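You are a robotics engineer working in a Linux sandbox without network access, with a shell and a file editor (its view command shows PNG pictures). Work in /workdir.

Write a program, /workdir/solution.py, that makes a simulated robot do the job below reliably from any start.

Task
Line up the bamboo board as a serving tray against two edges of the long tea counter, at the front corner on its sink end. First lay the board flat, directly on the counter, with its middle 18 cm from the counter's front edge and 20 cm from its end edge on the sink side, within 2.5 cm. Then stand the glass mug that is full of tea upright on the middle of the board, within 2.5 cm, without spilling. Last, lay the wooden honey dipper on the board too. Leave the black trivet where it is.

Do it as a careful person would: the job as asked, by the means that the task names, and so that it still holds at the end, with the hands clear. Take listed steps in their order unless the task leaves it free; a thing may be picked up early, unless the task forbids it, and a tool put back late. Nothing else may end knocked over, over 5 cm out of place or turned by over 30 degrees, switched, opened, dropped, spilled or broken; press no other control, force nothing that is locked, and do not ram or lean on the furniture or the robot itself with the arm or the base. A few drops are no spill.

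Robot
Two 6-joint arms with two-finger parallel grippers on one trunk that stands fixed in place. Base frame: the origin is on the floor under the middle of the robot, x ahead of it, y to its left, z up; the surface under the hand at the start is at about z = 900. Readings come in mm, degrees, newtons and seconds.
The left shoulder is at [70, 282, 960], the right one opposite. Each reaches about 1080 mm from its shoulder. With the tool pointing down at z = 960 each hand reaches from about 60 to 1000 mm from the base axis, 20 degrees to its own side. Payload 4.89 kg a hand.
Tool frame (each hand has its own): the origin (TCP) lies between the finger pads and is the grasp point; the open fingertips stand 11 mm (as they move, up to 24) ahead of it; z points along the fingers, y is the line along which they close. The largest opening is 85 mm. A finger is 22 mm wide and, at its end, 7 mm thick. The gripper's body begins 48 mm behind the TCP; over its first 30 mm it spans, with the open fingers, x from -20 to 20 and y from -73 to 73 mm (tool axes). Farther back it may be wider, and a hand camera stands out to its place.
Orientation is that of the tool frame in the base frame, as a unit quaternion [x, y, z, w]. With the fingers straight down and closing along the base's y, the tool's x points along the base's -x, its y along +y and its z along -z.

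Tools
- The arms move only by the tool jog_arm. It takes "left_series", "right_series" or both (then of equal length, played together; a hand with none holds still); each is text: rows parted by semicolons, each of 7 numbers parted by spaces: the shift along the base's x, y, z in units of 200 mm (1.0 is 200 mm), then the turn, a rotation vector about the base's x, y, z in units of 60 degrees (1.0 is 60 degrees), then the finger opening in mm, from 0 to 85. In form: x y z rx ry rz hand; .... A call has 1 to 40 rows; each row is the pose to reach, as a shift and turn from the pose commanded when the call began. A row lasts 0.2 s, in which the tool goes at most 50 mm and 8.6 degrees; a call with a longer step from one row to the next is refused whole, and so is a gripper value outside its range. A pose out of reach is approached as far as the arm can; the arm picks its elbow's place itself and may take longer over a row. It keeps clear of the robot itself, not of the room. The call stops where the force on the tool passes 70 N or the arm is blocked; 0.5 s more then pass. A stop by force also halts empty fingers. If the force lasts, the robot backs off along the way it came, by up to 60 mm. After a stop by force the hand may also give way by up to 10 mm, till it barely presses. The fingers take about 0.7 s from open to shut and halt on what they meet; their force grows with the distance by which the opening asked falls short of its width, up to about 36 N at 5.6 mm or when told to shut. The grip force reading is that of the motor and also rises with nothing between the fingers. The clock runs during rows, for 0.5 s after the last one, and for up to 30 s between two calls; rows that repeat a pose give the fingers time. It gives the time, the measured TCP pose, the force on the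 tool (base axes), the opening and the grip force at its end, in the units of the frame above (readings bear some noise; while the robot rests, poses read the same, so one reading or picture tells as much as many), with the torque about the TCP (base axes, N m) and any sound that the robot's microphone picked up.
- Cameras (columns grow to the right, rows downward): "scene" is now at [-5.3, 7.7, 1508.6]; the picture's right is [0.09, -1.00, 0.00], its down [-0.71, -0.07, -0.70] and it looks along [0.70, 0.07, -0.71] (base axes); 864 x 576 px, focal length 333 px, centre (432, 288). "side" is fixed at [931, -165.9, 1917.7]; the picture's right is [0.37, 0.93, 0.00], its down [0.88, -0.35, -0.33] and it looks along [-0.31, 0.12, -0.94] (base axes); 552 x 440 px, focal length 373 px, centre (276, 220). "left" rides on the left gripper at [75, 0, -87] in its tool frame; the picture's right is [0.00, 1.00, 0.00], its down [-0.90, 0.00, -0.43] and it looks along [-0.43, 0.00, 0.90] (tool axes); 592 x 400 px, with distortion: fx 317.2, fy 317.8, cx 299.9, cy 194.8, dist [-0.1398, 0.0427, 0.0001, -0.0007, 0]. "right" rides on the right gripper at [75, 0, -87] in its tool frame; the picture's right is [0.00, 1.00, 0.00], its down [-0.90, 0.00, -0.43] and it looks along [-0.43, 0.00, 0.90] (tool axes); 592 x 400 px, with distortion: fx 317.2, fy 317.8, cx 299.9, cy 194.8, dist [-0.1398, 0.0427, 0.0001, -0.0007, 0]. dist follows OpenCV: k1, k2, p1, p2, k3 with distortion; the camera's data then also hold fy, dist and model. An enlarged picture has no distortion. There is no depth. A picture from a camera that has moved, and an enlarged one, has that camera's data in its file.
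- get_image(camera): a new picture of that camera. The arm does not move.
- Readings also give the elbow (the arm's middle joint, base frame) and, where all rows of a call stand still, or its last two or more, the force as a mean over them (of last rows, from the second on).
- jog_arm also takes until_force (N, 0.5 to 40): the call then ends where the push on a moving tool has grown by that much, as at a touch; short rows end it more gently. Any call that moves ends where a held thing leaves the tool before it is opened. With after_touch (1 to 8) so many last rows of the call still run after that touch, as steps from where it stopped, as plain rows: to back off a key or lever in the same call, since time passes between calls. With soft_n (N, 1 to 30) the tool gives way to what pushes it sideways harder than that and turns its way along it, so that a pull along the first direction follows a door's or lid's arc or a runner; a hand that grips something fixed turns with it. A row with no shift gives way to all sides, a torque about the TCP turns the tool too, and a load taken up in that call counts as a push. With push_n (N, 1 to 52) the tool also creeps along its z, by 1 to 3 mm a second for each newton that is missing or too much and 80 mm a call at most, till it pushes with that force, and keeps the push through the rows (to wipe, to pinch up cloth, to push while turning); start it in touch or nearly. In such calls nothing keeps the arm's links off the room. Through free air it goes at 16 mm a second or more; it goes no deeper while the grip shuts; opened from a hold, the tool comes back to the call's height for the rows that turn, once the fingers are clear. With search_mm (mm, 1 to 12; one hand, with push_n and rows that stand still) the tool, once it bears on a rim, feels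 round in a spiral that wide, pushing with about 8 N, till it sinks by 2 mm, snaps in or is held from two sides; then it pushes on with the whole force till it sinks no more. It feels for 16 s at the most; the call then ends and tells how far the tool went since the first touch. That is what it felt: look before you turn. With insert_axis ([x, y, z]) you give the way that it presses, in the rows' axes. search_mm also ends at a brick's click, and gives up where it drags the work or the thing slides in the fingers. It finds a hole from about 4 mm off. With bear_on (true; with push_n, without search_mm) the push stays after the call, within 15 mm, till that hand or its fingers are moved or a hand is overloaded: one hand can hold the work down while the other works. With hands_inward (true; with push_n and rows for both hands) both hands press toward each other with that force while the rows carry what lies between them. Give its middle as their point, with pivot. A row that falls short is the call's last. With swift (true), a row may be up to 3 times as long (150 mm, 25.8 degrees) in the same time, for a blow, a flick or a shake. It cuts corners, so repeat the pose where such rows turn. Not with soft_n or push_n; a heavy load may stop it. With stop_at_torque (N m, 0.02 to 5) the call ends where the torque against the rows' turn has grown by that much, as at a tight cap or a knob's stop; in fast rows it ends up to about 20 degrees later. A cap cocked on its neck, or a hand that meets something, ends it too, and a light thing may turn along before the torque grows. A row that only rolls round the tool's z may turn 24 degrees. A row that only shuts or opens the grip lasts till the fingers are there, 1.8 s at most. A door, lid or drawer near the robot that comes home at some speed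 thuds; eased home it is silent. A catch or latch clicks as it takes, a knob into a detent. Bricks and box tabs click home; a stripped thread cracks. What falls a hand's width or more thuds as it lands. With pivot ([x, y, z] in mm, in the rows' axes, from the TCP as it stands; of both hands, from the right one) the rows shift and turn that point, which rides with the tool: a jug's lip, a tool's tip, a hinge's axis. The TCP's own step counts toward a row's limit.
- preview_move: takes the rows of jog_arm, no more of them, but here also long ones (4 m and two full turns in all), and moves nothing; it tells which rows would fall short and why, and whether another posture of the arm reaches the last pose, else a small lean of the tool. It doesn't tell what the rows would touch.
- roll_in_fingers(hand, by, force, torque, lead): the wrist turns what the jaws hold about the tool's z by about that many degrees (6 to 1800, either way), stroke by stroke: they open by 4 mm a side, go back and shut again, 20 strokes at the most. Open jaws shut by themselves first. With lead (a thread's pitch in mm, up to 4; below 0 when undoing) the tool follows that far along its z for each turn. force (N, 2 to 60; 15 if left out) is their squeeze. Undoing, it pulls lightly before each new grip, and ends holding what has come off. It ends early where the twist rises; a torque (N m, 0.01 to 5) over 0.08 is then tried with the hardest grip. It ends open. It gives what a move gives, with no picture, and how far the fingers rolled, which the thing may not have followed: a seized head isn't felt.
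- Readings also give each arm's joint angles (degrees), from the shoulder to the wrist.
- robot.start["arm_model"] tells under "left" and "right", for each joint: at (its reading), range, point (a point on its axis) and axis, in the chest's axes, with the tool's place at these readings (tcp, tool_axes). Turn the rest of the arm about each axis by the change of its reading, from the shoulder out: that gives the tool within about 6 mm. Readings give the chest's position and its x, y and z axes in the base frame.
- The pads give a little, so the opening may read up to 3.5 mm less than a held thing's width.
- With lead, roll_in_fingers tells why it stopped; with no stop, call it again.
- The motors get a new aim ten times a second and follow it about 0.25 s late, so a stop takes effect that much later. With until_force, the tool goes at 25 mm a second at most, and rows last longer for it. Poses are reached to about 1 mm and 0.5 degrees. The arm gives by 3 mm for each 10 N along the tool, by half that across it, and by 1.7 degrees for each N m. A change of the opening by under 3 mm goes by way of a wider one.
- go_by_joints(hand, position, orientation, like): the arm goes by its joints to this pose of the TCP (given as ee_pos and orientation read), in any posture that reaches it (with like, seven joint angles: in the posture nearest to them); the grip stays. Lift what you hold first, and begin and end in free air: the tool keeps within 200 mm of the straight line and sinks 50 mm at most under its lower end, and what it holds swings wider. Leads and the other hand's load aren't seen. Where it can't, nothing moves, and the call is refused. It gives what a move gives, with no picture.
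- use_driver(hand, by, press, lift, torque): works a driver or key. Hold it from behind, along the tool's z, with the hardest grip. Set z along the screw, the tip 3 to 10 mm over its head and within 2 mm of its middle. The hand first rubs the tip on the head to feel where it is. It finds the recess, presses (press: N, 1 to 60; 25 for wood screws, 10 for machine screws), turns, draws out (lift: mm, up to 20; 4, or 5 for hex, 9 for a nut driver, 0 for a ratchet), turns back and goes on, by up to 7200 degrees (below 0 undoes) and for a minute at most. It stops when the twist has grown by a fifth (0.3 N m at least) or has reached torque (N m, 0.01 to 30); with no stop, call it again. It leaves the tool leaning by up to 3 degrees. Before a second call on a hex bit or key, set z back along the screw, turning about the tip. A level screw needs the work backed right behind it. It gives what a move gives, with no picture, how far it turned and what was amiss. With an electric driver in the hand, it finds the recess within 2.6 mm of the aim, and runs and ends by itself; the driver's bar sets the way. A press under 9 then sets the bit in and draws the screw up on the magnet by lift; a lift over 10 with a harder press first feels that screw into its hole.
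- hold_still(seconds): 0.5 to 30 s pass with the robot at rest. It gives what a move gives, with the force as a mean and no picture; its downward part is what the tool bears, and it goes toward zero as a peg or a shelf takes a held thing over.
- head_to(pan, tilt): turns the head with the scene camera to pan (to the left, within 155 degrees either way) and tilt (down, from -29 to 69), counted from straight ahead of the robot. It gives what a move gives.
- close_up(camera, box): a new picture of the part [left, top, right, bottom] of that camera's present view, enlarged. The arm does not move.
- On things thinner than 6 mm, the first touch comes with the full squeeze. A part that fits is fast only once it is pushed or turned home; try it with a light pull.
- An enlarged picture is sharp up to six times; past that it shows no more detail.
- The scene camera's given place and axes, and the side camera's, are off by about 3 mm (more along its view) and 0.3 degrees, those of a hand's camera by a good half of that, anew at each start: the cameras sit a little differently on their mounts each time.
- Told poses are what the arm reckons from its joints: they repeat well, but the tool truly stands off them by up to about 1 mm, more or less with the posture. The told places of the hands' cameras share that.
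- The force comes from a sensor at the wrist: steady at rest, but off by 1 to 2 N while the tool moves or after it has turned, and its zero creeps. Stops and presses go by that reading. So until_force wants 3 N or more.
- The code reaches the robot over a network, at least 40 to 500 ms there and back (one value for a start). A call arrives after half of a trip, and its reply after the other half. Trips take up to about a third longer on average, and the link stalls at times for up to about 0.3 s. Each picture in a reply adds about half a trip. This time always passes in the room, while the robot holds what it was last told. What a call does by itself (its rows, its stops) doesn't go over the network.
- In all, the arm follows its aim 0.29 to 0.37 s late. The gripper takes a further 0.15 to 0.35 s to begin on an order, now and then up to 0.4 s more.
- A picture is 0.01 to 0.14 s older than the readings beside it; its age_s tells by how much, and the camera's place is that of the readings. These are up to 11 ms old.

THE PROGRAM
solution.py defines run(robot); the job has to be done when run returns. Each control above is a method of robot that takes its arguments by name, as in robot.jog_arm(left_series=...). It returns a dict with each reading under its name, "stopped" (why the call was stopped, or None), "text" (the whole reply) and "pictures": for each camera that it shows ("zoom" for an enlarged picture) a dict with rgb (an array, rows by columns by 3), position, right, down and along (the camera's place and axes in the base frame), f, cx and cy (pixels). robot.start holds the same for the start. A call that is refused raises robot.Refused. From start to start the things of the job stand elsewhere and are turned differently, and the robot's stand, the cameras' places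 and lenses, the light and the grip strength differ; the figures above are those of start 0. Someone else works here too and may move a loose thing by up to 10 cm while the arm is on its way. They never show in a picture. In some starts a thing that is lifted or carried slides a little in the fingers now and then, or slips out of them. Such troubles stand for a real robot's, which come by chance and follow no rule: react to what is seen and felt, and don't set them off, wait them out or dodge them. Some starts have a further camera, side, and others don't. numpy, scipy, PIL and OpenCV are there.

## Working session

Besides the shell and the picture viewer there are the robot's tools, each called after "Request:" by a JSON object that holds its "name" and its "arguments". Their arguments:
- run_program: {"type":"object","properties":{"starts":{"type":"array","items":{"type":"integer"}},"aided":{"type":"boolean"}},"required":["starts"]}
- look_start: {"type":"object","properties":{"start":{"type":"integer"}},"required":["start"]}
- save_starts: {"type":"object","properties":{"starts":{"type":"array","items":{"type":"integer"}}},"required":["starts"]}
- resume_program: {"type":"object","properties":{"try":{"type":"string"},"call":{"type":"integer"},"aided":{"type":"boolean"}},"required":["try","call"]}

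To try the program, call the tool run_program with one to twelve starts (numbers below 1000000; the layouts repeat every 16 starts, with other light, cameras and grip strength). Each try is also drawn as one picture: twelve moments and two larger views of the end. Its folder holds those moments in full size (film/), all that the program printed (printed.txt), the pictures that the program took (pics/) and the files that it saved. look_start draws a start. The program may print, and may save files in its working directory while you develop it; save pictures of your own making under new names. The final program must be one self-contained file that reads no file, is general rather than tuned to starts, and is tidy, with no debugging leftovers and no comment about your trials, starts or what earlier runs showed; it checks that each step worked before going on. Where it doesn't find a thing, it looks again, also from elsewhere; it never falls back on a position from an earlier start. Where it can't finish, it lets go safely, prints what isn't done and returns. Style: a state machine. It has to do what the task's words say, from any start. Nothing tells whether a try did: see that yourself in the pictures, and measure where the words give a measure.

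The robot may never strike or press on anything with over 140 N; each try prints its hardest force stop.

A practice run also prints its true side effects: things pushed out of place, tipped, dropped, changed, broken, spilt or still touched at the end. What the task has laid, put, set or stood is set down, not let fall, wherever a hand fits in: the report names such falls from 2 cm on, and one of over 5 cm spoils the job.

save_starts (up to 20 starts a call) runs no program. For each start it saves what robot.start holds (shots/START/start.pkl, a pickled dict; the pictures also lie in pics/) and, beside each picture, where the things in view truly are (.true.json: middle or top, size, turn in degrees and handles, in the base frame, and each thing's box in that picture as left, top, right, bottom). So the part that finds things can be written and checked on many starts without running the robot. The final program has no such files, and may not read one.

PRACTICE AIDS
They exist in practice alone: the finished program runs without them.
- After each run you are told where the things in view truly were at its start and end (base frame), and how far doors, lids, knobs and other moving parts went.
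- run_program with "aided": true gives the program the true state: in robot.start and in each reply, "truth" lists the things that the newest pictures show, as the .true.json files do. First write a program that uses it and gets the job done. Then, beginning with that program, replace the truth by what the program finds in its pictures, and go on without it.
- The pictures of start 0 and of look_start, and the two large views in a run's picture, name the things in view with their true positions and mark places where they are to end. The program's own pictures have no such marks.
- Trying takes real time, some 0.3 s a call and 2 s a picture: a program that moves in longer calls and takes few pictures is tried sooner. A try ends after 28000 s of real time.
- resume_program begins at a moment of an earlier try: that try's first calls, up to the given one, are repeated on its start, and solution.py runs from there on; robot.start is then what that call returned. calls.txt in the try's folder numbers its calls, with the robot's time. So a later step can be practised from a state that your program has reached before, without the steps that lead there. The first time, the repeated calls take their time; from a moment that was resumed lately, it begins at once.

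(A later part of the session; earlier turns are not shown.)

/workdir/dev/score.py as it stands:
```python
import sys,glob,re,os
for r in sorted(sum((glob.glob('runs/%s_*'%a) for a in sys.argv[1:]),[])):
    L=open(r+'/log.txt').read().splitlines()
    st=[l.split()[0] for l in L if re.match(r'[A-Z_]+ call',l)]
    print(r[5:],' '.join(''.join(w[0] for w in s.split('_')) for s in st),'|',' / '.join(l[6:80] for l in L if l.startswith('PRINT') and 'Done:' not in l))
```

Request:
{"name": "run_program", "arguments": {"starts": [33,34,35,36,37,38,39,40,41,42,43,44]}}

```text
start 33: the program ran to its end; ended at 212 s after 84 calls; force stops 0; side effects: none; picture: runs/011_start33/film.png
truly, at the start (base frame, mm): bamboo board middle [560.0, 250.0, 925.0], turned -90.0 degrees; tea counter top [780.0, 550.0, 900.0], turned -90.0 degrees; glass mug middle [847.0, -268.0, 961.0], turned 87.0 degrees; bamboo board top [560.0, 250.0, 933.0], turned -93.0 degrees; honey dipper middle [801.0, 117.0, 908.0], turned 3.0 degrees; gold jar lid middle [835.0, 205.0, 992.0], turned -102.0 degrees; honey jar middle [835.0, 205.0, 948.0], turned -102.0 degrees
truly, at the end (base frame, mm): bamboo board middle [583.0, -199.0, 907.0], turned -89.0 degrees; tea counter top [780.0, 550.0, 900.0], turned -90.0 degrees; glass mug middle [585.0, -194.0, 976.0], turned 110.0 degrees; bamboo board top [583.0, -199.0, 915.0], turned -92.0 degrees; honey dipper middle [693.0, -180.0, 923.0], turned -88.0 degrees; tea strainer middle [500.0, 750.0, 924.0], turned -90.0 degrees
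truly, parts that move: tea cupboard drawer slides from 0 (shut) to 475 (open) mm: 0 at the start, 0 to 0 on the way, 0 at the end; top drawer unit drawer slides from 0 (shut) to 475 (open) mm: 0 at the start, 0 to 0 on the way, 0 at the end; second drawer unit drawer slides from 0 (shut) to 475 (open) mm: 0 at the start, 0 to 0 on the way, 0 at the end; dial turns from 0 (shut) to 355 (open) degrees: 0 at the start, 0 to 0 on the way, 0 at the end; tap spout turns from 0 (shut) to 60 (open) degrees: 0 at the start, 0 to 0 on the way, 0 at the end

start 34: the program ran to its end; ended at 221 s after 86 calls; force stops 0; side effects: none; picture: runs/011_start34/film.png
truly, at the start (base frame, mm): bamboo board middle [560.0, 250.0, 925.0], turned -90.0 degrees; tea counter top [780.0, 550.0, 900.0], turned -90.0 degrees; glass mug middle [905.0, -317.0, 961.0], turned 131.0 degrees; bamboo board top [560.0, 250.0, 933.0], turned -93.0 degrees; honey dipper middle [675.0, 38.0, 908.0], turned -2.0 degrees; tea cupboard drawer middle [642.0, -75.0, 779.0], slid to 0.0 (shut 0.0, open 475.0)
truly, at the end (base frame, mm): bamboo board middle [584.0, -198.0, 907.0], turned -90.0 degrees; tea counter top [780.0, 550.0, 900.0], turned -90.0 degrees; glass mug middle [581.0, -199.0, 976.0], turned -135.0 degrees; bamboo board top [584.0, -198.0, 915.0], turned -93.0 degrees; honey dipper middle [681.0, -171.0, 923.0], turned -104.0 degrees; tea strainer middle [500.0, 750.0, 924.0], turned -90.0 degrees
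truly, parts that move: tea cupboard drawer slides from 0 (shut) to 475 (open) mm: 0 at the start, 0 to 0 on the way, 0 at the end; top drawer unit drawer slides from 0 (shut) to 475 (open) mm: 0 at the start, 0 to 0 on the way, 0 at the end; second drawer unit drawer slides from 0 (shut) to 475 (open) mm: 0 at the start, 0 to 0 on the way, 0 at the end; dial turns from 0 (shut) to 355 (open) degrees: 0 at the start, 0 to 0 on the way, 0 at the end; tap spout turns from 0 (shut) to 60 (open) degrees: 0 at the start, 0 to 0 on the way, 0 at the end

start 35: the program ran to its end; ended at 205 s after 84 calls; force stops 0; side effects: none; picture: runs/011_start35/film.png
truly, at the start (base frame, mm): bamboo board middle [560.0, 250.0, 925.0], turned -90.0 degrees; tea counter top [780.0, 550.0, 900.0], turned -90.0 degrees; glass mug middle [856.0, -82.0, 961.0], turned 170.0 degrees; bamboo board top [560.0, 250.0, 933.0], turned -93.0 degrees; honey dipper middle [902.0, 189.0, 908.0], turned -84.0 degrees; tea cupboard drawer middle [642.0, -75.0, 779.0], slid to 0.0 (shut 0.0, open 475.0)
truly, at the end (base frame, mm): bamboo board middle [578.0, -198.0, 907.0], turned -90.0 degrees; tea counter top [780.0, 550.0, 900.0], turned -90.0 degrees; glass mug middle [571.0, -202.0, 976.0], turned -137.0 degrees; bamboo board top [578.0, -198.0, 915.0], turned -93.0 degrees; honey dipper middle [672.0, -174.0, 923.0], turned -105.0 degrees; tea strainer middle [500.0, 750.0, 924.0], turned -90.0 degrees
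truly, parts that move: tea cupboard drawer slides from 0 (shut) to 475 (open) mm: 0 at the start, 0 to 0 on the way, 0 at the end; top drawer unit drawer slides from 0 (shut) to 475 (open) mm: 0 at the start, 0 to 0 on the way, 0 at the end; second drawer unit drawer slides from 0 (shut) to 475 (open) mm: 0 at the start, 0 to 0 on the way, 0 at the end; dial turns from 0 (shut) to 355 (open) degrees: 0 at the start, 0 to 0 on the way, 0 at the end

start 36: the program ran to its end; ended at 191 s after 86 calls; force stops 0; side effects: none; picture: runs/011_start36/film.png
truly, at the start (base frame, mm): bamboo board middle [560.0, 200.0, 925.0], turned -90.0 degrees; tea counter top [780.0, 500.0, 900.0], turned -90.0 degrees; glass mug middle [848.0, -288.0, 961.0], turned 172.0 degrees; bamboo board top [560.0, 200.0, 933.0], turned -93.0 degrees; honey dipper middle [816.0, -125.0, 908.0], turned -31.0 degrees; gold jar lid middle [820.0, 155.0, 992.0], turned -102.0 degrees; honey jar middle [820.0, 155.0, 948.0], turned -102.0 degrees; black jar lid middle [980.0, 135.0, 982.0], turned -108.0 degrees
truly, at the end (base frame, mm): bamboo board middle [579.0, -251.0, 907.0], turned -90.0 degrees; tea counter top [780.0, 500.0, 900.0], turned -90.0 degrees; glass mug middle [574.0, -256.0, 976.0], turned -141.0 degrees; bamboo board top [579.0, -251.0, 915.0], turned -93.0 degrees; honey dipper middle [673.0, -230.0, 923.0], turned -104.0 degrees; tea strainer middle [500.0, 700.0, 924.0], turned -90.0 degrees
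truly, parts that move: tea cupboard drawer slides from 0 (shut) to 475 (open) mm: 0 at the start, 0 to 0 on the way, 0 at the end; top drawer unit drawer slides from 0 (shut) to 475 (open) mm: 0 at the start, 0 to 0 on the way, 0 at the end; second drawer unit drawer slides from 0 (shut) to 475 (open) mm: 0 at the start, 0 to 0 on the way, 0 at the end; dial turns from 0 (shut) to 355 (open) degrees: 0 at the start, 0 to 0 on the way, 0 at the end

start 37: the program ran to its end; ended at 238 s after 84 calls; force stops 0; side effects: none; picture: runs/011_start37/film.png
truly, at the start (base frame, mm): bamboo board middle [610.0, 300.0, 925.0], turned -90.0 degrees; tea counter top [830.0, 600.0, 900.0], turned -90.0 degrees; glass mug middle [926.0, -181.0, 961.0], turned 46.0 degrees; bamboo board top [610.0, 300.0, 933.0], turned -93.0 degrees; honey dipper middle [875.0, 99.0, 908.0], turned -154.0 degrees; gold jar lid middle [920.0, 358.0, 992.0], turned -102.0 degrees; honey jar middle [920.0, 358.0, 948.0], turned -102.0 degrees
truly, at the end (base frame, mm): bamboo board middle [634.0, -149.0, 907.0], turned -90.0 degrees; tea counter top [830.0, 600.0, 900.0], turned -90.0 degrees; glass mug middle [635.0, -142.0, 976.0], turned 91.0 degrees; bamboo board top [634.0, -149.0, 915.0], turned -93.0 degrees; honey dipper middle [733.0, -124.0, 923.0], turned -104.0 degrees; tea strainer middle [550.0, 800.0, 924.0], turned -90.0 degrees; trivet middle [610.0, 300.0, 909.0], turned -90.0 degrees
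truly, parts that move: tea cupboard drawer slides from 0 (shut) to 475 (open) mm: 0 at the start, 0 to 0 on the way, 0 at the end; top drawer unit drawer slides from 0 (shut) to 475 (open) mm: 0 at the start, 0 to 0 on the way, 0 at the end; second drawer unit drawer slides from 0 (shut) to 475 (open) mm: 0 at the start, 0 to 0 on the way, 0 at the end; dial turns from 0 (shut) to 355 (open) degrees: 0 at the start, 0 to 0 on the way, 0 at the end

start 38: the program ran to its end; ended at 184 s after 83 calls; force stops 0; side effects: none; picture: runs/011_start38/film.png
truly, at the start (base frame, mm): bamboo board middle [560.0, 250.0, 925.0], turned -90.0 degrees; tea counter top [780.0, 550.0, 900.0], turned -90.0 degrees; glass mug middle [854.0, -104.0, 961.0], turned -94.0 degrees; bamboo board top [560.0, 250.0, 933.0], turned -93.0 degrees; honey dipper middle [769.0, 95.0, 908.0], turned 81.0 degrees
truly, at the end (base frame, mm): bamboo board middle [584.0, -202.0, 907.0], turned -90.0 degrees; tea counter top [780.0, 550.0, 900.0], turned -90.0 degrees; glass mug middle [582.0, -208.0, 976.0], turned -101.0 degrees; bamboo board top [584.0, -202.0, 915.0], turned -93.0 degrees; honey dipper middle [689.0, -223.0, 923.0], turned 90.0 degrees; tea strainer middle [500.0, 750.0, 924.0], turned -90.0 degrees
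truly, parts that move: tea cupboard drawer slides from 0 (shut) to 475 (open) mm: 0 at the start, 0 to 0 on the way, 0 at the end; top drawer unit drawer slides from 0 (shut) to 475 (open) mm: 0 at the start, 0 to 0 on the way, 0 at the end; second drawer unit drawer slides from 0 (shut) to 475 (open) mm: 0 at the start, 0 to 0 on the way, 0 at the end; dial turns from 0 (shut) to 355 (open) degrees: 0 at the start, 0 to 0 on the way, 0 at the end

start 39: the program ran to its end; ended at 208 s after 84 calls; force stops 0; side effects: none; picture: runs/011_start39/film.png
truly, at the start (base frame, mm): bamboo board middle [610.0, 300.0, 925.0], turned -90.0 degrees; tea counter top [830.0, 600.0, 900.0], turned -90.0 degrees; glass mug middle [993.0, -257.0, 961.0], turned -84.0 degrees; bamboo board top [610.0, 300.0, 933.0], turned -93.0 degrees; honey dipper middle [890.0, 186.0, 908.0], turned -83.0 degrees
truly, at the end (base frame, mm): bamboo board middle [632.0, -148.0, 907.0], turned -90.0 degrees; tea counter top [830.0, 600.0, 900.0], turned -90.0 degrees; glass mug middle [637.0, -145.0, 976.0], turned 20.0 degrees; bamboo board top [632.0, -148.0, 915.0], turned -93.0 degrees; honey dipper middle [736.0, -118.0, 923.0], turned -105.0 degrees; tea strainer middle [550.0, 800.0, 924.0], turned -90.0 degrees; trivet middle [610.0, 300.0, 909.0], turned -90.0 degrees
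truly, parts that move: tea cupboard drawer slides from 0 (shut) to 475 (open) mm: 0 at the start, 0 to 0 on the way, 0 at the end; top drawer unit drawer slides from 0 (shut) to 475 (open) mm: 0 at the start, 0 to 0 on the way, 0 at the end; second drawer unit drawer slides from 0 (shut) to 475 (open) mm: 0 at the start, 0 to 0 on the way, 0 at the end; dial turns from 0 (shut) to 355 (open) degrees: 0 at the start, 0 to 0 on the way, 0 at the end; tap spout turns from 0 (shut) to 60 (open) degrees: 0 at the start, 0 to 0 on the way, 0 at the end

start 40: the program ran to its end; ended at 195 s after 84 calls; force stops 0; side effects: none; picture: runs/011_start40/film.png
truly, at the start (base frame, mm): bamboo board middle [610.0, 250.0, 925.0], turned -90.0 degrees; tea counter top [830.0, 550.0, 900.0], turned -90.0 degrees; glass mug middle [897.0, -42.0, 961.0], turned -126.0 degrees; bamboo board top [610.0, 250.0, 933.0], turned -93.0 degrees; honey dipper middle [755.0, 24.0, 908.0], turned -178.0 degrees
truly, at the end (base frame, mm): bamboo board middle [636.0, -198.0, 907.0], turned -90.0 degrees; tea counter top [830.0, 550.0, 900.0], turned -90.0 degrees; glass mug middle [642.0, -194.0, 976.0], turned -101.0 degrees; bamboo board top [636.0, -198.0, 915.0], turned -93.0 degrees; honey dipper middle [743.0, -216.0, 923.0], turned 90.0 degrees; tea strainer middle [550.0, 750.0, 924.0], turned -90.0 degrees
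truly, parts that move: tea cupboard drawer slides from 0 (shut) to 475 (open) mm: 0 at the start, 0 to 0 on the way, 0 at the end; top drawer unit drawer slides from 0 (shut) to 475 (open) mm: 0 at the start, 0 to 0 on the way, 0 at the end; second drawer unit drawer slides from 0 (shut) to 475 (open) mm: 0 at the start, 0 to 0 on the way, 0 at the end; dial turns from 0 (shut) to 355 (open) degrees: 0 at the start, 0 to 0 on the way, 0 at the end

start 41: the program ran to its end; ended at 233 s after 92 calls; force stops 0; side effects: none; picture: runs/011_start41/film.png
truly, at the start (base frame, mm): bamboo board middle [610.0, 250.0, 925.0], turned -90.0 degrees; tea counter top [830.0, 550.0, 900.0], turned -90.0 degrees; glass mug middle [891.0, -320.0, 961.0], turned 56.0 degrees; bamboo board top [610.0, 250.0, 933.0], turned -93.0 degrees; honey dipper middle [913.0, 5.0, 908.0], turned 130.0 degrees; gold jar lid middle [920.0, 296.0, 992.0], turned -102.0 degrees; honey jar middle [920.0, 296.0, 948.0], turned -102.0 degrees
truly, at the end (base frame, mm): bamboo board middle [633.0, -204.0, 907.0], turned -90.0 degrees; tea counter top [830.0, 550.0, 900.0], turned -90.0 degrees; glass mug middle [629.0, -195.0, 976.0], turned 112.0 degrees; bamboo board top [633.0, -204.0, 915.0], turned -93.0 degrees; honey dipper middle [725.0, -183.0, 923.0], turned 75.0 degrees; tea strainer middle [550.0, 750.0, 924.0], turned -90.0 degrees
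truly, parts that move: tea cupboard drawer slides from 0 (shut) to 475 (open) mm: 0 at the start, 0 to 0 on the way, 0 at the end; top drawer unit drawer slides from 0 (shut) to 475 (open) mm: 0 at the start, 0 to 0 on the way, 0 at the end; second drawer unit drawer slides from 0 (shut) to 475 (open) mm: 0 at the start, 0 to 0 on the way, 0 at the end; dial turns from 0 (shut) to 355 (open) degrees: 0 at the start, 0 to 0 on the way, 0 at the end; tap spout turns from 0 (shut) to 60 (open) degrees: 0 at the start, 0 to 0 on the way, 0 at the end

start 42: the program ran to its end; ended at 248 s after 97 calls; force stops 0; side effects: none; picture: runs/011_start42/film.png
truly, at the start (base frame, mm): bamboo board middle [660.0, 250.0, 925.0], turned -90.0 degrees; tea counter top [880.0, 550.0, 900.0], turned -90.0 degrees; glass mug middle [1063.0, -349.0, 961.0], turned -73.0 degrees; bamboo board top [660.0, 250.0, 933.0], turned -93.0 degrees; honey dipper middle [894.0, 6.0, 908.0], turned 161.0 degrees
truly, at the end (base frame, mm): bamboo board middle [678.0, -203.0, 907.0], turned -90.0 degrees; tea counter top [880.0, 550.0, 900.0], turned -90.0 degrees; glass mug middle [682.0, -203.0, 976.0], turned 14.0 degrees; bamboo board top [678.0, -203.0, 915.0], turned -93.0 degrees; honey dipper middle [789.0, -177.0, 923.0], turned 91.0 degrees; tea strainer middle [600.0, 750.0, 924.0], turned -90.0 degrees
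truly, parts that move: tea cupboard drawer slides from 0 (shut) to 475 (open) mm: 0 at the start, 0 to 0 on the way, 0 at the end; top drawer unit drawer slides from 0 (shut) to 475 (open) mm: 0 at the start, 0 to 0 on the way, 0 at the end; second drawer unit drawer slides from 0 (shut) to 475 (open) mm: 0 at the start, 0 to 0 on the way, 0 at the end; dial turns from 0 (shut) to 355 (open) degrees: 0 at the start, 0 to 0 on the way, 0 at the end; tap spout turns from 0 (shut) to 60 (open) degrees: 0 at the start, 0 to 0 on the way, 0 at the end
GRIP_MUG: the mug is not where it was seen

start 43: the program ran to its end; ended at 215 s after 85 calls; force stops 0; side effects: none; picture: runs/011_start43/film.png
truly, at the start (base frame, mm): bamboo board middle [610.0, 250.0, 925.0], turned -90.0 degrees; tea counter top [830.0, 550.0, 900.0], turned -90.0 degrees; glass mug middle [852.0, -154.0, 961.0], turned 0.0 degrees; bamboo board top [610.0, 250.0, 933.0], turned -93.0 degrees; honey dipper middle [875.0, 87.0, 908.0], turned 108.0 degrees
truly, at the end (base frame, mm): bamboo board middle [635.0, -201.0, 907.0], turned -91.0 degrees; tea counter top [830.0, 550.0, 900.0], turned -90.0 degrees; glass mug middle [640.0, -197.0, 976.0], turned 51.0 degrees; bamboo board top [635.0, -201.0, 915.0], turned -94.0 degrees; honey dipper middle [542.0, -182.0, 923.0], turned 105.0 degrees; tea strainer middle [550.0, 750.0, 924.0], turned -90.0 degrees
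truly, parts that move: tea cupboard drawer slides from 0 (shut) to 475 (open) mm: 0 at the start, 0 to 0 on the way, 0 at the end; top drawer unit drawer slides from 0 (shut) to 475 (open) mm: 0 at the start, 0 to 0 on the way, 0 at the end; second drawer unit drawer slides from 0 (shut) to 475 (open) mm: 0 at the start, 0 to 0 on the way, 0 at the end; dial turns from 0 (shut) to 355 (open) degrees: 0 at the start, 0 to 0 on the way, 0 at the end

start 44: the program ran to its end; ended at 224 s after 83 calls; force stops 0; side effects: none; picture: runs/011_start44/film.png
truly, at the start (base frame, mm): bamboo board middle [610.0, 250.0, 925.0], turned -90.0 degrees; tea counter top [830.0, 550.0, 900.0], turned -90.0 degrees; glass mug middle [866.0, -137.0, 961.0], turned 84.0 degrees; bamboo board top [610.0, 250.0, 933.0], turned -93.0 degrees; honey dipper middle [974.0, 227.0, 908.0], turned 40.0 degrees
truly, at the end (base frame, mm): bamboo board middle [634.0, -200.0, 907.0], turned -91.0 degrees; tea counter top [830.0, 550.0, 900.0], turned -90.0 degrees; glass mug middle [632.0, -193.0, 976.0], turned 110.0 degrees; bamboo board top [634.0, -200.0, 915.0], turned -94.0 degrees; honey dipper middle [739.0, -181.0, 923.0], turned -91.0 degrees; tea strainer middle [550.0, 750.0, 924.0], turned -90.0 degrees
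truly, parts that move: tea cupboard drawer slides from 0 (shut) to 475 (open) mm: 0 at the start, 0 to 0 on the way, 0 at the end; top drawer unit drawer slides from 0 (shut) to 475 (open) mm: 0 at the start, 0 to 0 on the way, 0 at the end; second drawer unit drawer slides from 0 (shut) to 475 (open) mm: 0 at the start, 0 to 0 on the way, 0 at the end; dial turns from 0 (shut) to 355 (open) degrees: 0 at the start, 0 to 0 on the way, 0 at the end
```

```bash
cd /workdir; ls; ls runs | tail -20; wc -l src/*.py; cat build.sh; python3 dev/score.py 011 2>&1 | tail -60
```

```text
__pycache__
build.sh
dev
pics
runs
shots
solution.py
src
start0
tab.py
009_start25
009_start26
009_start27
009_start28
009_start29
009_start30
009_start31
010_start32
011_start33
011_start34
011_start35
011_start36
011_start37
011_start38
011_start39
011_start40
011_start41
011_start42
011_start43
011_start44
  336 src/1_base.py
  297 src/2_vision.py
  195 src/3_plan.py
  436 src/4_job.py
 1264 total
#!/bin/sh
cd /workdir; cat src/1_base.py src/2_vision.py src/3_plan.py src/4_job.py "$@" > solution.py; python3 -m py_compile solution.py; python3 -m pyflakes solution.py 2>/dev/null | head; wc -l solution.py
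011_start33 S FB GB LB FB FM GM SM FM FD GD LD FB FM FD F | 
011_start34 S FB GB LB FB FM GM SM FM FD GD LD FB FM FD F | 
011_start35 S FB GB LB FB FM GM SM FM FD GD LD FB FM FD F | 
011_start36 S FB GB LB FB FM GM SM FM FD GD LD FB FM FD F | 
011_start37 S FB GB LB FB FM GM SM FM FD GD LD FB FM FD F | 
011_start38 S FB GB LB FB FM GM SM FM FD GD LD FB FM FD F | 
011_start39 S FB GB LB FB FM GM SM FM FD GD LD FB FM FD F | 
011_start40 S FB GB LB FB FM GM SM FM FD GD LD FB FM FD F | 
011_start41 S FB GB LB FB GB FM GM SM FM FD GD LD FB GB FM FD F | 
011_start42 S FB GB LB FB FM GM R FB FM GM SM FM FD GD LD FB FM FD F | GRIP_MUG: the mug is not where it was seen
011_start43 S FB GB LB FB FM GM SM FM FD GD LD FB FM FD F | 
011_start44 S FB GB LB FB FM GM SM FM FD GD LD FB FM FD F | 
```

```bash
cd /workdir; cat src/1_base.py src/4_job.py
```

```text
"""Lay the bamboo board at the tea counter's corner, then put the mug of tea and the honey dipper on it.

Lengths are in mm, angles in degrees, places in the robot's base frame.
"""
from collections import Counter, namedtuple
from enum import Enum, auto
from itertools import product

import cv2
import numpy as np
from scipy import ndimage, optimize
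from scipy.spatial.transform import Rotation

# The task.
FROM_FRONT, FROM_END = 180.0, 200.0
TOLERANCE = 14.0

# The things.
NOMINAL_HEIGHT = 900.0
COUNTER_DEPTH, COUNTER_THICKNESS = 760.0, 30.0
WORK_LENGTH = 1000.0
BOARD_HALF = np.array([150.0, 110.0])
BOARD_THICKNESS, BOARD_CORNER = 15.0, 25.0
TRIVET_HEIGHT = 18.0
MUG_HEIGHT, RIM_RADIUS = 121.0, 40.0
MUG_PROFILE = (0.0, 50.0, 70.0, 100.0, MUG_HEIGHT), (32.4, 32.4, 33.4, 36.2, RIM_RADIUS)
TEA_LEVEL, TEA_RADIUS = 92.0, 32.0
MUG_MIDDLE = np.array([6.0, 0.0, 0.0])
HANDLE_END = np.array([61.5, 0.0, 85.0])
DIPPER_HALF, STEM_RADIUS = 54.0, 5.0
HEAD_PLACE, HEAD_HALF, HEAD_RADIUS = 38.0, 16.0, 11.0
DIPPER_SLOPE = 0.07

# The robot.
HANDS = ("left", "right")
SIDE = {"left": 1.0, "right": -1.0}
OPEN = 85.0
TIP_OPEN, TIP_SHUT, FINGER_HALF = 11.0, 24.0, 11.0
CAMERA_PLACE = np.array([75.0, 0.0, -87.0])
CAMERA_AIM = np.array([-0.309, 0.0, 0.951])
TRAVEL_HEIGHT = 235.0
PARKING = np.array([400.0, 570.0, 1200.0])
SQUEEZE = 7.0
MUG_GRIP = 74.0

UP = np.array([0.0, 0.0, 1.0])


class Setback(Exception):
    """A step did not work out; the job has to be looked over again."""


# ---------------------------------------------------------------- geometry

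def length(v):
    return np.linalg.norm(v, axis=-1)


def unit(v):
    return v / np.maximum(length(v), 1e-9)[..., None]


def toward(angle):
    """Level unit vector(s) at that angle from the base's x."""
    a = np.radians(angle)
    return np.stack([np.cos(a), np.sin(a), np.zeros_like(a)], axis=-1)


def bearing(v):
    return np.degrees(np.arctan2(v[..., 1], v[..., 0]))


def wrap(angle, period=360.0):
    return (angle + period / 2) % period - period / 2


def rotation(vector):
    return Rotation.from_rotvec(np.array(vector, float), degrees=True).as_matrix()


def turn_between(first, second):
    return Rotation.from_matrix(second @ first.T).as_rotvec(degrees=True)


def tool_axes(heading, pitch):
    """Fingers pointing along heading and pitch below level, closing along a level line."""
    return rotation(UP * heading) @ rotation([0, 90 + pitch, 0])


def lattice(xs, ys, z=0.0):
    x, y = np.meshgrid(xs, ys, indexing="ij")
    return np.stack([x, y, np.full(x.shape, float(z))], axis=-1)


class Pose(namedtuple("Pose", "at axes")):
    """A frame, or an array of frames. A thing's frame has its origin under the thing's middle."""

    @staticmethod
    def level(at, yaw=0.0):
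        x, y = toward(yaw), toward(yaw + 90)
        return Pose(np.array(at, float), np.stack([x, y, np.cross(x, y)], axis=-1))

    @property
    def yaw(self):
        return bearing(self.axes[..., 0])

    @property
    def tilt(self):
        return np.degrees(np.arcsin(length(self.axes[:2, 2])))

    def pick(self, index):
        return Pose(self.at[index], self.axes[index])

    def point(self, local):
        return self.at + np.asarray(local, float) @ self.axes.T

    def points(self, local):
        """A list of local points, as placed by each of the frames."""
        return self.at[..., None, :] + local @ self.axes.swapaxes(-1, -2)

    def local(self, point):
        return (point - self.at) @ self.axes

    def shifted(self, by):
        return Pose(self.at + by, self.axes)

    def carried(self, source, target):
        """This pose after riding along with a frame that goes from source to target(s)."""
        return Pose(target.at + target.axes @ source.local(self.at), target.axes @ source.axes.T @ self.axes)

    def blend(self, other, share):
        turn = turn_between(self.axes, other.axes)
        return Pose(self.at + share * (other.at - self.at), rotation(share * turn) @ self.axes)

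    def apart(self, other):
        """Level distance between the origins."""
        return length((self.at - other.at)[..., :2])


# ---------------------------------------------------------------- arms

class Arm:
    """Reach and wrist roll of one arm, with its elbow up and its wrist as at the start."""

    def __init__(self, model, chest):
        joints, tcp = np.array(model["point"]), np.array(model["tcp"])
        across, fingers = np.array(model["axis"][1]), np.array(model["tool_axes"][2])
        self.base = joints[0] + chest
        self.span = sum(length(np.cross(joints[b] - joints[a], across)) for a, b in ((1, 3), (3, 4)))
        self.tool = (tcp - joints[5]) @ fingers
        wrist = tcp - self.tool * fingers
        self.link = length(wrist - joints[5])
        self.offset = (wrist - joints[0]) @ across

    def _wrist(self, at, fingers):
        """The wrist from the base, the normal of the arm's plane and the way of the link to the wrist."""
        wrist = at - self.tool * fingers - self.base
        aside = np.degrees(np.arcsin(np.clip(self.offset / length(wrist[..., :2]), -1, 1)))
        across = toward(bearing(wrist) - aside + 90)
        return wrist, across, unit(np.cross(fingers, across))

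    def roll(self, pose):
        """Angle of the last joint."""
        x, y, z = np.moveaxis(pose.axes, -1, 0)
        link = self._wrist(pose.at, z)[2]
        return np.degrees(np.arctan2((link * y).sum(-1), -(link * x).sum(-1)))

    def rolled(self, at, fingers, roll):
        x = rotation(fingers * roll) @ -self._wrist(at, fingers)[2]
        return Pose(at, np.column_stack([x, np.cross(fingers, x), fingers]))

    def reaches(self, pose, spare=8.0):
        """Whether the pose is clear of the arm's limits."""
        fingers = pose.axes[..., 2]
        wrist, across, link = self._wrist(pose.at, fingers)
        stretch = length(wrist - self.link * link - self.offset * across)
        return ((stretch > 240) & (stretch < self.span - spare)
                & (abs((fingers * across).sum(-1)) < 0.9) & (abs(self.roll(pose)) < 162))

    def drawn_in(self, pose):
        """The pose, moved toward the arm's base as far as it takes to reach it."""
        inward = toward(bearing(self.base - pose.at))
        options = (pose.shifted(inward * step) for step in range(0, 400, 10))
        return next((option for option in options if self.reaches(option, 15)), pose)

    def viewpoint(self, target, eye):
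        """A pose that aims the hand's camera at target, from as near to eye as the arm allows."""
        inward = toward(bearing(self.base - eye))
        spins = np.arange(0.0, 360.0, 10.0)[:, None]
        options = []
        for step in range(0, 900, 15):
            place = eye + inward * step
            sight = unit(target - place)
            axes = rotation(spins * sight) @ Rotation.align_vectors([sight], [CAMERA_AIM])[0].as_matrix()
            poses = Pose(place - axes @ CAMERA_PLACE, axes)
            costs = step + 0.2 * abs(self.roll(poses))
            options += [(costs[i], Pose(poses.at[i], axes[i])) for i in np.flatnonzero(self.reaches(poses, 20))]
        if not options:
            raise Setback("no viewpoint is within reach")
        return min(options, key=lambda option: option[0])[1]


def spheres(rows):
    """Centres and radii, from rows of x, y, z and radius."""
    rows = np.array(rows, float)
    return rows[:, :3], rows[:, 3]


def joined(*shapes):
    return tuple(np.concatenate(parts) for parts in zip(*shapes))


def finger_spheres(opening):
    half = opening / 2
    tip = TIP_SHUT - (TIP_SHUT - TIP_OPEN) * (opening / OPEN) ** 2
    finger = [(half + 3, tip - 9, 11), (half + 6, -7, 12), (0.75 * half + 24, -30, 19),
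              (0.4 * half + 39, -52, 19), (52, -75, 19), (25, -95, 28)]
    return spheres([(0, side * y, z, radius) for side in (1, -1) for y, z, radius in finger])


def hand_spheres(opening):
    """Spheres in the tool frame that enclose the hand, its camera and the wrist."""
    return joined(finger_spheres(opening), spheres([
        (0, 0, -75, 28), (0, 0, -125, 42), (0, 0, -170, 42), (0, 0, -215, 45), (0, 0, -260, 50),
        (84, 0, -100, 24), (55, 0, -112, 12), (-40, 0, -100, 28)]))


class Rig:
    """The robot's controls, in terms of poses in the base frame."""

    def __init__(self, robot):
        self.robot = robot
        self.reading = robot.start
        chest = np.array(robot.start["chest position"])
        self.arms = {hand: Arm(robot.start["arm_model"][hand], chest) for hand in HANDS}
        self.first_poses = {hand: self.pose(hand) for hand in HANDS}
        self.lenses = {camera: View(picture) for camera, picture in robot.start["pictures"].items()}
        self.aims = dict(self.first_poses)
        self.grips = {hand: min(self.opening(hand), OPEN) for hand in HANDS}

    def pose(self, hand):
        return Pose(np.array(self.reading[hand + "_ee_pos"], float),
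                    Rotation.from_quat(self.reading[hand + "_orientation"]).as_matrix())

    def opening(self, hand):
        return self.reading[hand + "_opening"]

    def _play(self, tracks, sprung=False, **options):
        """Run one pose a row for each hand. True if nothing stopped them and they arrived.

        Sprung hands press on something, so they are expected to stand off their aims.
        """
        for first in range(0, len(next(iter(tracks.values()))), 40):
            series = {}
            for hand, track in tracks.items():
                start, rows = self.aims[hand], track[first:first + 40]
                numbers = ([*(row.at - start.at) / 200, *turn_between(start.axes, row.axes) / 60, self.grips[hand]]
                           for row in rows)
                series[hand + "_series"] = "; ".join(" ".join(f"{n:.5f}" for n in row) for row in numbers)
            self.reading = self.robot.jog_arm(**series, **options)
            arrived = not self.reading["stopped"]
            for hand, track in tracks.items():
                aim, pose = track[:first + 40][-1], self.pose(hand)
                miss = length(pose.at - aim.at) + 2 * length(turn_between(aim.axes, pose.axes))
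                arrived = arrived and miss < (20 if sprung else 10)
                self.aims[hand] = aim
            if not arrived:
                self.aims.update({hand: self.pose(hand) for hand in tracks})
                return False
        return True

    @staticmethod
    def _shares(rows):
        """Progress at each row of a move that eases in and out and is no faster than 1 / rows a row."""
        count = int(np.ceil(rows)) + 2
        steps = np.minimum(np.minimum(np.arange(count), np.arange(count)[::-1]) + 1, 3)
        return np.cumsum(steps) / steps.sum()

    def move(self, goals, speed=150.0, spin=30.0, **options):
        """Straight to the goals, at speed mm and spin degrees a second. True if they got there."""
        rows = max(max(length(goal.at - self.aims[hand].at) / speed,
                       length(turn_between(self.aims[hand].axes, goal.axes)) / spin) * 5
                   for hand, goal in goals.items())
        return self._play({hand: [self.aims[hand].blend(goal, share) for share in self._shares(rows)]
                           for hand, goal in goals.items()}, **options)

    def travel(self, goals):
        """Empty hands through free air, each rolling the way round that its last joint allows."""
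        def between(hand, share):
            arm, start, goal = self.arms[hand], self.aims[hand], goals[hand]
            at, fingers, roll = (a + share * (b - a) for a, b in (
                (start.at, goal.at), (start.axes[:, 2], goal.axes[:, 2]), (arm.roll(start), arm.roll(goal))))
            return arm.rolled(at, unit(fingers), roll)

        rows = 0.0
        for hand in goals:
            path = [between(hand, share) for share in np.linspace(0, 1, 21)]
            rows = max(rows, *(20 * max(length(b.at - a.at) / 45, length(turn_between(a.axes, b.axes)) / 7.8)
                               for a, b in zip(path, path[1:])))
        if rows > 0.05 and not self._play({hand: [between(hand, s) for s in self._shares(rows)] for hand in goals}):
            raise Setback("an arm was held up on its way")

    def grip(self, hands, opening):
        """Set the fingers of these hands and wait for them."""
        hands = [hand for hand in hands if self.grips[hand] != opening]
        if hands:
            self.grips.update({hand: opening for hand in hands})
            self._play({hand: [self.aims[hand]] * 4 for hand in hands})

    def rest(self, seconds):
        self.reading = self.robot.hold_still(seconds=seconds)

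    def turn_head(self, pan):
        """Turn the head down to the counter and return its whole view."""
        self.reading = self.robot.head_to(pan=pan, tilt=42)
        self.lenses["scene"] = self.look("scene")
        return self.lenses["scene"]

    def look(self, camera, points=None):
        """A new picture: the camera's whole view or, enlarged, the part in which the points lie."""
        if points is None:
            view = View(self.robot.get_image(camera=camera)["pictures"][camera])
        else:
            lens = self.lenses[camera]
            if camera in HANDS:
                points = self.first_poses[camera].point(self.pose(camera).local(points))
            pixels = np.nan_to_num(lens.project(points)).reshape(-1, 2)
            low = np.clip(pixels.min(axis=0), 0, lens.size - 60)
            high = np.clip(pixels.max(axis=0), low + 60, lens.size)
            view = View(self.robot.close_up(camera=camera, box=[int(n) for n in (*low, *high)])["pictures"]["zoom"])
        if camera in HANDS:
            centres, radii = finger_spheres(self.opening(camera))
            view.hide(self.pose(camera).point(centres), radii)
        return view


# ---------------------------------------------------------------- the job

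class State(Enum):
    SURVEY = auto()
    FIND_BOARD = auto()
    GRIP_BOARD = auto()
    LAY_BOARD = auto()
    FIND_MUG = auto()
    GRIP_MUG = auto()
    STAND_MUG = auto()
    FIND_DIPPER = auto()
    GRIP_DIPPER = auto()
    LAY_DIPPER = auto()
    RECOVER = auto()
    FINISH = auto()
    END = auto()


STEPS = {"board": "laying the bamboo board at the counter's corner",
         "mug": "standing the mug of tea on the middle of the board",
         "dipper": "laying the honey dipper on the board"}


class Job:
    """The state machine. Each state is a method that returns the next state.

    The FIND states form a chain: each passes on to the next if its thing is in place, else to its GRIP state.
    The job is finished when the whole chain has been passed without handling anything.
    """

    MAX_VISITS = 12

    def __init__(self, robot):
        self.robot, self.rig = robot, Rig(robot)
        self.corner = self.goal = self.board_start = None
        self.board = self.mug = self.dipper = None
        self.overview = self.plan = self.doubted = None
        self.set_down = None
        self.way_back = []
< truncated lines 376-466 >
... guess in self.leads(getattr(self, thing), spot):
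            for _ in range(3):
                found = measure(guess)
                if not found:
                    break
                if found.apart(guess) < 30:
                    return found
                guess = found
        raise Setback(f"the {thing} is nowhere to be seen")

    def places(self, cell):
        grid = lattice(np.arange(20, COUNTER_DEPTH - 60, cell), np.arange(20, WORK_LENGTH, cell))
        return resting(self.corner.point(grid), self.board)

    def map_around(self, target):
        """The terrain round the target, which the nearer hand is looking down on."""
        hand = self.nearer_hand(target)
        views = [self.rig.look(hand)]
        self.aim_camera(hand, target, np.array([-60, 150 * SIDE[hand], 370]))
        views += [self.rig.look(hand), self.overview or self.look_over()]
        terrain = Terrain(self.corner, self.board, views)
        terrain.cap(board_margin(self.board_start, terrain.places) > -10, TRIVET_HEIGHT)
        return terrain

    def disturb(self):
        """Something is about to be handled, so what has been seen no longer counts."""
        self.overview = None
        self.in_place.clear()

    def insist(self, still_there, thing, pose):
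        """Break off if the thing seems to have moved, unless a new look from above has already belied that."""
        if not still_there and not (self.doubted and self.doubted.apart(pose) < 4):
            self.doubted = pose
            raise Setback(f"the {thing} is not where it was seen")

    # The counter.

    def survey(self):
        self.park(*HANDS)
        for pan in (0, -25, 25):
            rough = spot_corner(self.rig.turn_head(pan), [550, -350, NOMINAL_HEIGHT])
            if rough.score > 0.35:
                break
        else:
            raise Setback("the counter's corner is nowhere to be seen")
        self.aim_camera("right", rough.pose.point([110, 130, 0]), np.array([40, 40, 400]))
        view = self.rig.look("right")
        height = self.feel_counter(view, rough.pose)
        fine = fit_corner(view, Pose(np.array([*rough.pose.at[:2], height]), rough.pose.axes), 36, 1.5, [0])
        if fine.score < 0.1:
            raise Setback("the counter's corner does not show from above")
        self.corner = fine.pose
        self.goal = Pose(self.corner.point([FROM_FRONT, FROM_END, 0]), self.corner.axes)
        return State.FIND_BOARD

    def feel_counter(self, view, corner):
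        """The counter's height, by a light touch on the barest place near the corner."""
        places = corner.point(lattice(np.arange(20, 340, 5), np.arange(20, 380, 5)))
        bare = np.pad(view.sample(places, clutter_mask(view, places)) < 0.5, 1)
        place = places[summit(ndimage.distance_transform_edt(bare)[1:-1, 1:-1])]
        touch = Pose(place + UP * TIP_OPEN, tool_axes(0, 90))
        self.bring("right", self.aloft("right", touch))
        self.must({"right": touch.shifted(25 * UP)})
        if self.rig.move({"right": touch.shifted(-30 * UP)}, speed=10, until_force=4):
            raise Setback("the fingers did not meet the counter")
        height = self.rig.pose("right").at[2] - TIP_OPEN
        self.withdraw()
        return height

    # The board. It is carried between the open fingers of both hands.

    def settled(self, board):
        """The measured pose, put down on what it must be resting on."""
        if board.tilt > 2.5:
            return board.shifted(UP * (self.corner.at[2] - board.point(BOARD_EDGE)[:, 2].min()))
        raised = board.at[2] - self.corner.at[2] > TRIVET_HEIGHT / 2
        return Pose.level([*board.at[:2], self.corner.at[2] + raised * TRIVET_HEIGHT], board.yaw)

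    def board_is_laid(self):
        board, goal = self.board, self.goal
        return board.apart(goal) < TOLERANCE and abs(wrap(board.yaw - goal.yaw, 90)) < 4 and board.at[2] < goal.at[2] + 2

    def board_hands(self, board, gap, height):
        """Both hands at that gap from the board's left and right sides, their fingertips that high over its underside."""
        quarter = round(board.yaw / 90)
        frame = Pose(board.at + UP * height, board.axes @ rotation(UP * -90 * quarter))
        reach = BOARD_HALF[1 - quarter % 2] + FINGER_HALF + gap
        return {hand: Pose(frame.point([0, SIDE[hand] * reach, TIP_OPEN + 1]), frame.axes @ tool_axes(-90 * SIDE[hand], 90))
                for hand in HANDS}

    def board_seen_at(self, board):
        """Whether the head sees the board there."""
        seen = fit_board([self.rig.look("scene", board.point(1.5 * BOARD_EDGE))], board, level=True)
        return seen.score > 0.3 and seen.pose.apart(board) < 22

    def check_squeeze(self, board):
        touching = self.board_hands(board, 0, 0)
        if abs(length(self.rig.pose("left").at - self.rig.pose("right").at)
               - length(touching["left"].at - touching["right"].at)) > 7:
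            raise Setback("the board is not between the hands")

    def find_board(self):
        def measure(guess):
            seen = fit_board([self.look_down(guess.at, 400, 200)], guess, level=False)
            return self.settled(seen.pose) if seen.score > 0.22 else None

        self.board = self.find("board", lambda view: spot_board(view, self.corner), measure)
        self.board_start = self.board_start or self.board
        if not self.board_is_laid():
            return State.GRIP_BOARD
        self.in_place.add("board")
        return State.FIND_MUG

    def grip_board(self):
        self.rig.travel(self.board_hands(Pose.level(self.board.at, self.board.yaw), 15, TRAVEL_HEIGHT - 15))
        views = [self.rig.look(hand, self.board.point(1.15 * BOARD_EDGE)) for hand in HANDS]
        seen = fit_board(views, self.board, level=False)
        if seen.score < 0.22:
            raise Setback("the board is not where it was seen")
        board = self.board = self.settled(seen.pose)
        if self.board_is_laid():
            self.in_place.add("board")
            return State.FIND_MUG
        self.disturb()
        for height, force in ((30, {}), (0, {"until_force": 6})):
            self.must(self.board_hands(board, 15, height), **force)
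            self.insist(self.board_seen_at(board), "board", board)
        self.set_down = self.set_board_down
        self.must(self.board_hands(board, -SQUEEZE, 0), speed=20, sprung=True)
        self.check_squeeze(board)
        return State.LAY_BOARD

    def lay_board(self):
        yaw = self.board.yaw + wrap(self.goal.yaw - self.board.yaw, 90)
        height = self.goal.at[2] + 40
        for at, turned, speed in ((self.board.at, self.board.yaw, 30), (self.goal.at, yaw, 90)):
            self.board = Pose.level([*at[:2], height], turned)
            self.must(self.board_hands(self.board, -SQUEEZE, 0), speed=speed, sprung=True)
            self.check_squeeze(self.board)
        self.withdraw()
        return State.FIND_BOARD

    def set_board_down(self):
        middle = (self.rig.pose("left").at + self.rig.pose("right").at) / 2
        self.board = Pose.level([*middle[:2], self.goal.at[2]], self.board.yaw)
        self.rig.move(self.board_hands(self.board, -SQUEEZE, -1), speed=15, sprung=True, until_force=10)
        height = min(self.rig.pose(hand).at[2] for hand in HANDS) - TIP_OPEN - self.goal.at[2]
        self.way_back = [self.board_hands(self.board, 15, height + 1)]

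    # The mug.

    def find_mug(self):
        def spot(view):
            places = self.places(6)
            tones = view.sample(places).reshape(-1, 3)
            return spot_mug(view, places, np.nanmedian(tones, axis=0))

        def measure(guess):
            guess = Pose.level(resting(np.array([*guess.at[:2], self.corner.at[2]]), self.board))
            seen = fit_mug_top(self.look_down(guess.at + 100 * UP, 250, 90), guess)
            return seen.pose if seen.score > 0.45 else None

        self.mug = self.find("mug", spot, measure)
        if self.mug.shifted(self.mug.axes @ MUG_MIDDLE).apart(self.board) > TOLERANCE:
            return State.GRIP_MUG
        self.in_place.add("mug")
        return State.FIND_DIPPER

    def grip_mug(self):
        mug, rig = self.mug, self.rig
        terrain = self.map_around(mug.at)
        terrain.cap(from_stick(mug, terrain.places, 0, 15) < 75, 0)
        sight = bearing(self.board.at - rig.lenses["scene"].eye)
        plan = self.plan = plan_mug(terrain, rig.arms, mug, self.board.at, sight)
        self.disturb()
        self.bring(plan.hand, self.aloft(plan.hand, plan.ready))
        self.must({plan.hand: plan.ready}, speed=100)
        seen = fit_mug_side(rig.look(plan.hand), mug)
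        ahead, aside, _ = plan.held.local(seen.pose.at)
        self.insist(seen.score > 0.45 and -15 < ahead < 28 and abs(aside) < 7, "mug", mug)
        self.way_back = [{plan.hand: plan.ready}]
        self.must({plan.hand: plan.grasp}, until_force=5)
        rig.grip([plan.hand], 0.0)
        if abs(rig.opening(plan.hand) - MUG_GRIP) > 4:
            rig.grip([plan.hand], OPEN)
            raise Setback("the fingers did not close on the mug")
        self.set_down = self.set_mug_down
        return State.STAND_MUG

    def stand_mug(self):
        rig, hand = self.rig, self.plan.hand
        lifted, *onward = self.plan.route
        width = rig.opening(hand)
        self.must({hand: lifted}, speed=30)
        if rig.opening(hand) > width + 1.2:
            raise Setback("the mug sank in the fingers as it was lifted")
        for _ in range(8):
            width = rig.opening(hand)
            if rig.move({hand: onward[0]}, speed=25, spin=12, until_force=3.5):
                onward.pop(0)
            else:
                rig.rest(1.0)
            if rig.opening(hand) < MUG_GRIP - 12:
                raise Setback("the mug slipped out of the fingers")
            if not onward:
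                self.withdraw()
                return State.FIND_MUG
            if rig.opening(hand) > width + 1.2:
                # The glass widens upward: it has sunk onto what is below, and is now held nearer its rim.
                foot = self.plan.held.carried(self.plan.grasp, rig.pose(hand)).at
                below = self.corner.at[2] + BOARD_THICKNESS * (board_margin(self.board, foot) > -TEA_RADIUS)
                onward = [pose.shifted(UP * (foot[2] - below)) for pose in (rig.aims[hand], *onward)]
                self.must({hand: onward.pop(0)}, speed=20)
        raise Setback("the mug is held up on its way")

    def right_mug(self):
        """Undo any swing of the mug between the pads, so that it will stand flat where it was to stand."""
        rig, hand = self.rig, self.plan.hand
        upright = self.plan.held.carried(self.plan.grasp, rig.pose(hand))
        first = rig.pose(hand)
        for _ in range(3):
            view = rig.look("scene", upright.point(list(product((-75, 75), (-75, 75), (-25, 130)))))
            pose = rig.pose(hand)
            seen = fit_held_mug(view, upright.shifted(pose.at - first.at), pose)
            if seen.score < 0.35 or seen.pose.tilt < 2.4:
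                break
            rig.move({hand: rig.aims[hand].carried(seen.pose, upright.shifted(3 * UP))}, speed=15, spin=5)

    def set_mug_down(self):
        rig, hand = self.rig, self.plan.hand
        if rig.opening(hand) > MUG_GRIP - 12:
            if rig.pose(hand).apart(self.plan.route[-1]) < 20:
                self.right_mug()
            foot = self.plan.held.carried(self.plan.grasp, rig.pose(hand)).at
            rig.move({hand: rig.aims[hand].shifted(UP * (self.corner.at[2] - 5 - foot[2]))}, speed=8, until_force=4)
        self.mug = self.plan.held.carried(self.plan.grasp, rig.pose(hand))
        rig.grip([hand], OPEN)
        self.way_back = [{hand: rig.aims[hand].shifted(-MUG_STANDOFF * toward(self.mug.yaw))}]

    # The dipper.

    def find_dipper(self):
        def measure(guess):
            under = np.array([*guess.at[:2], self.corner.at[2]])
            places = resting(under + lattice(*[np.arange(-160, 161, 4)] * 2), self.board)
            return next((seen.pose for seen in spot_dipper(self.look_down(under, 350, 130), places) if seen.score > 0.5), None)

        self.dipper = self.find("dipper", lambda view: spot_dipper(view, self.places(4)), measure)
        if board_margin(self.board, self.dipper.point(DIPPER_SPHERES[0])).min() < 14:
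            return State.GRIP_DIPPER
        self.in_place.add("dipper")
        return State.FINISH if self.in_place == set(STEPS) else State.FIND_BOARD

    def grip_dipper(self):
        dipper, rig = self.dipper, self.rig
        terrain = self.map_around(dipper.at)
        away = from_stick(dipper, terrain.places, -DIPPER_HALF, DIPPER_HALF)
        terrain.cap((away < 16) | (away < 32) & (terrain.heights <= 60), 0)
        mug = (from_stick(self.mug, terrain.places, 0, 0) < RIM_RADIUS + 5) | (from_stick(self.mug, terrain.places, 0, 60) < 12)
        terrain.heights[mug] = BOARD_THICKNESS + MUG_HEIGHT + 5
        plan = self.plan = plan_dipper(terrain, rig.arms, dipper, *dipper_berths(self.board, self.mug))
        hand = plan.hand
        self.disturb()
        self.bring(hand, self.aloft(hand, plan.ready))
        rig.grip([hand], DIPPER_OPENING)
        self.must({hand: plan.ready}, speed=100)
        seen = fit_stem(rig.look(hand), dipper)
        self.insist(seen.score > 0.2, "dipper", dipper)
        grasp = plan.grasp.shifted((seen.score > 0.2) * (seen.pose.at - dipper.at))
        self.way_back = [{hand: plan.ready}]
        if rig.move({hand: grasp.shifted(10 * UP)}, until_force=5):
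            rig.move({hand: grasp.shifted(-5 * UP)}, speed=8, until_force=3.5)
        if rig.pose(hand).at[2] > grasp.at[2] + TRIVET_HEIGHT + 4:
            raise Setback("the hand met something on its way to the dipper")
        rig.move({hand: rig.aims[hand].shifted(2.5 * UP)})
        rig.grip([hand], 0.0)
        self.set_down = self.set_dipper_down
        self.check_pinch()
        return State.LAY_DIPPER

    def pinching(self):
        return STEM_RADIUS < self.rig.opening(self.plan.hand) < 2 * HEAD_RADIUS + 2

    def check_pinch(self):
        if not self.pinching():
            raise Setback("the dipper is not between the fingers")

    def lay_dipper(self):
        for pose in self.plan.route:
            self.must({self.plan.hand: pose}, speed=70)
            self.check_pinch()
        self.withdraw()
        return State.FIND_BOARD

    def set_dipper_down(self):
        rig, hand = self.rig, self.plan.hand
        self.dipper = self.plan.held.carried(self.plan.grasp, rig.pose(hand))
        if self.pinching():
            rig.move({hand: rig.aims[hand].shifted(UP * (self.corner.at[2] - 3 - self.dipper.at[2]))}, speed=10, until_force=4)
            rig.move({hand: rig.aims[hand].shifted(1.5 * UP)})
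        rig.grip([hand], DIPPER_OPENING - 4)
        aim = rig.aims[hand]
        self.way_back = [{hand: aim.shifted(20 * UP - 30 * aim.axes[:, 2])}]


def run(robot):
    Job(robot).run()
```

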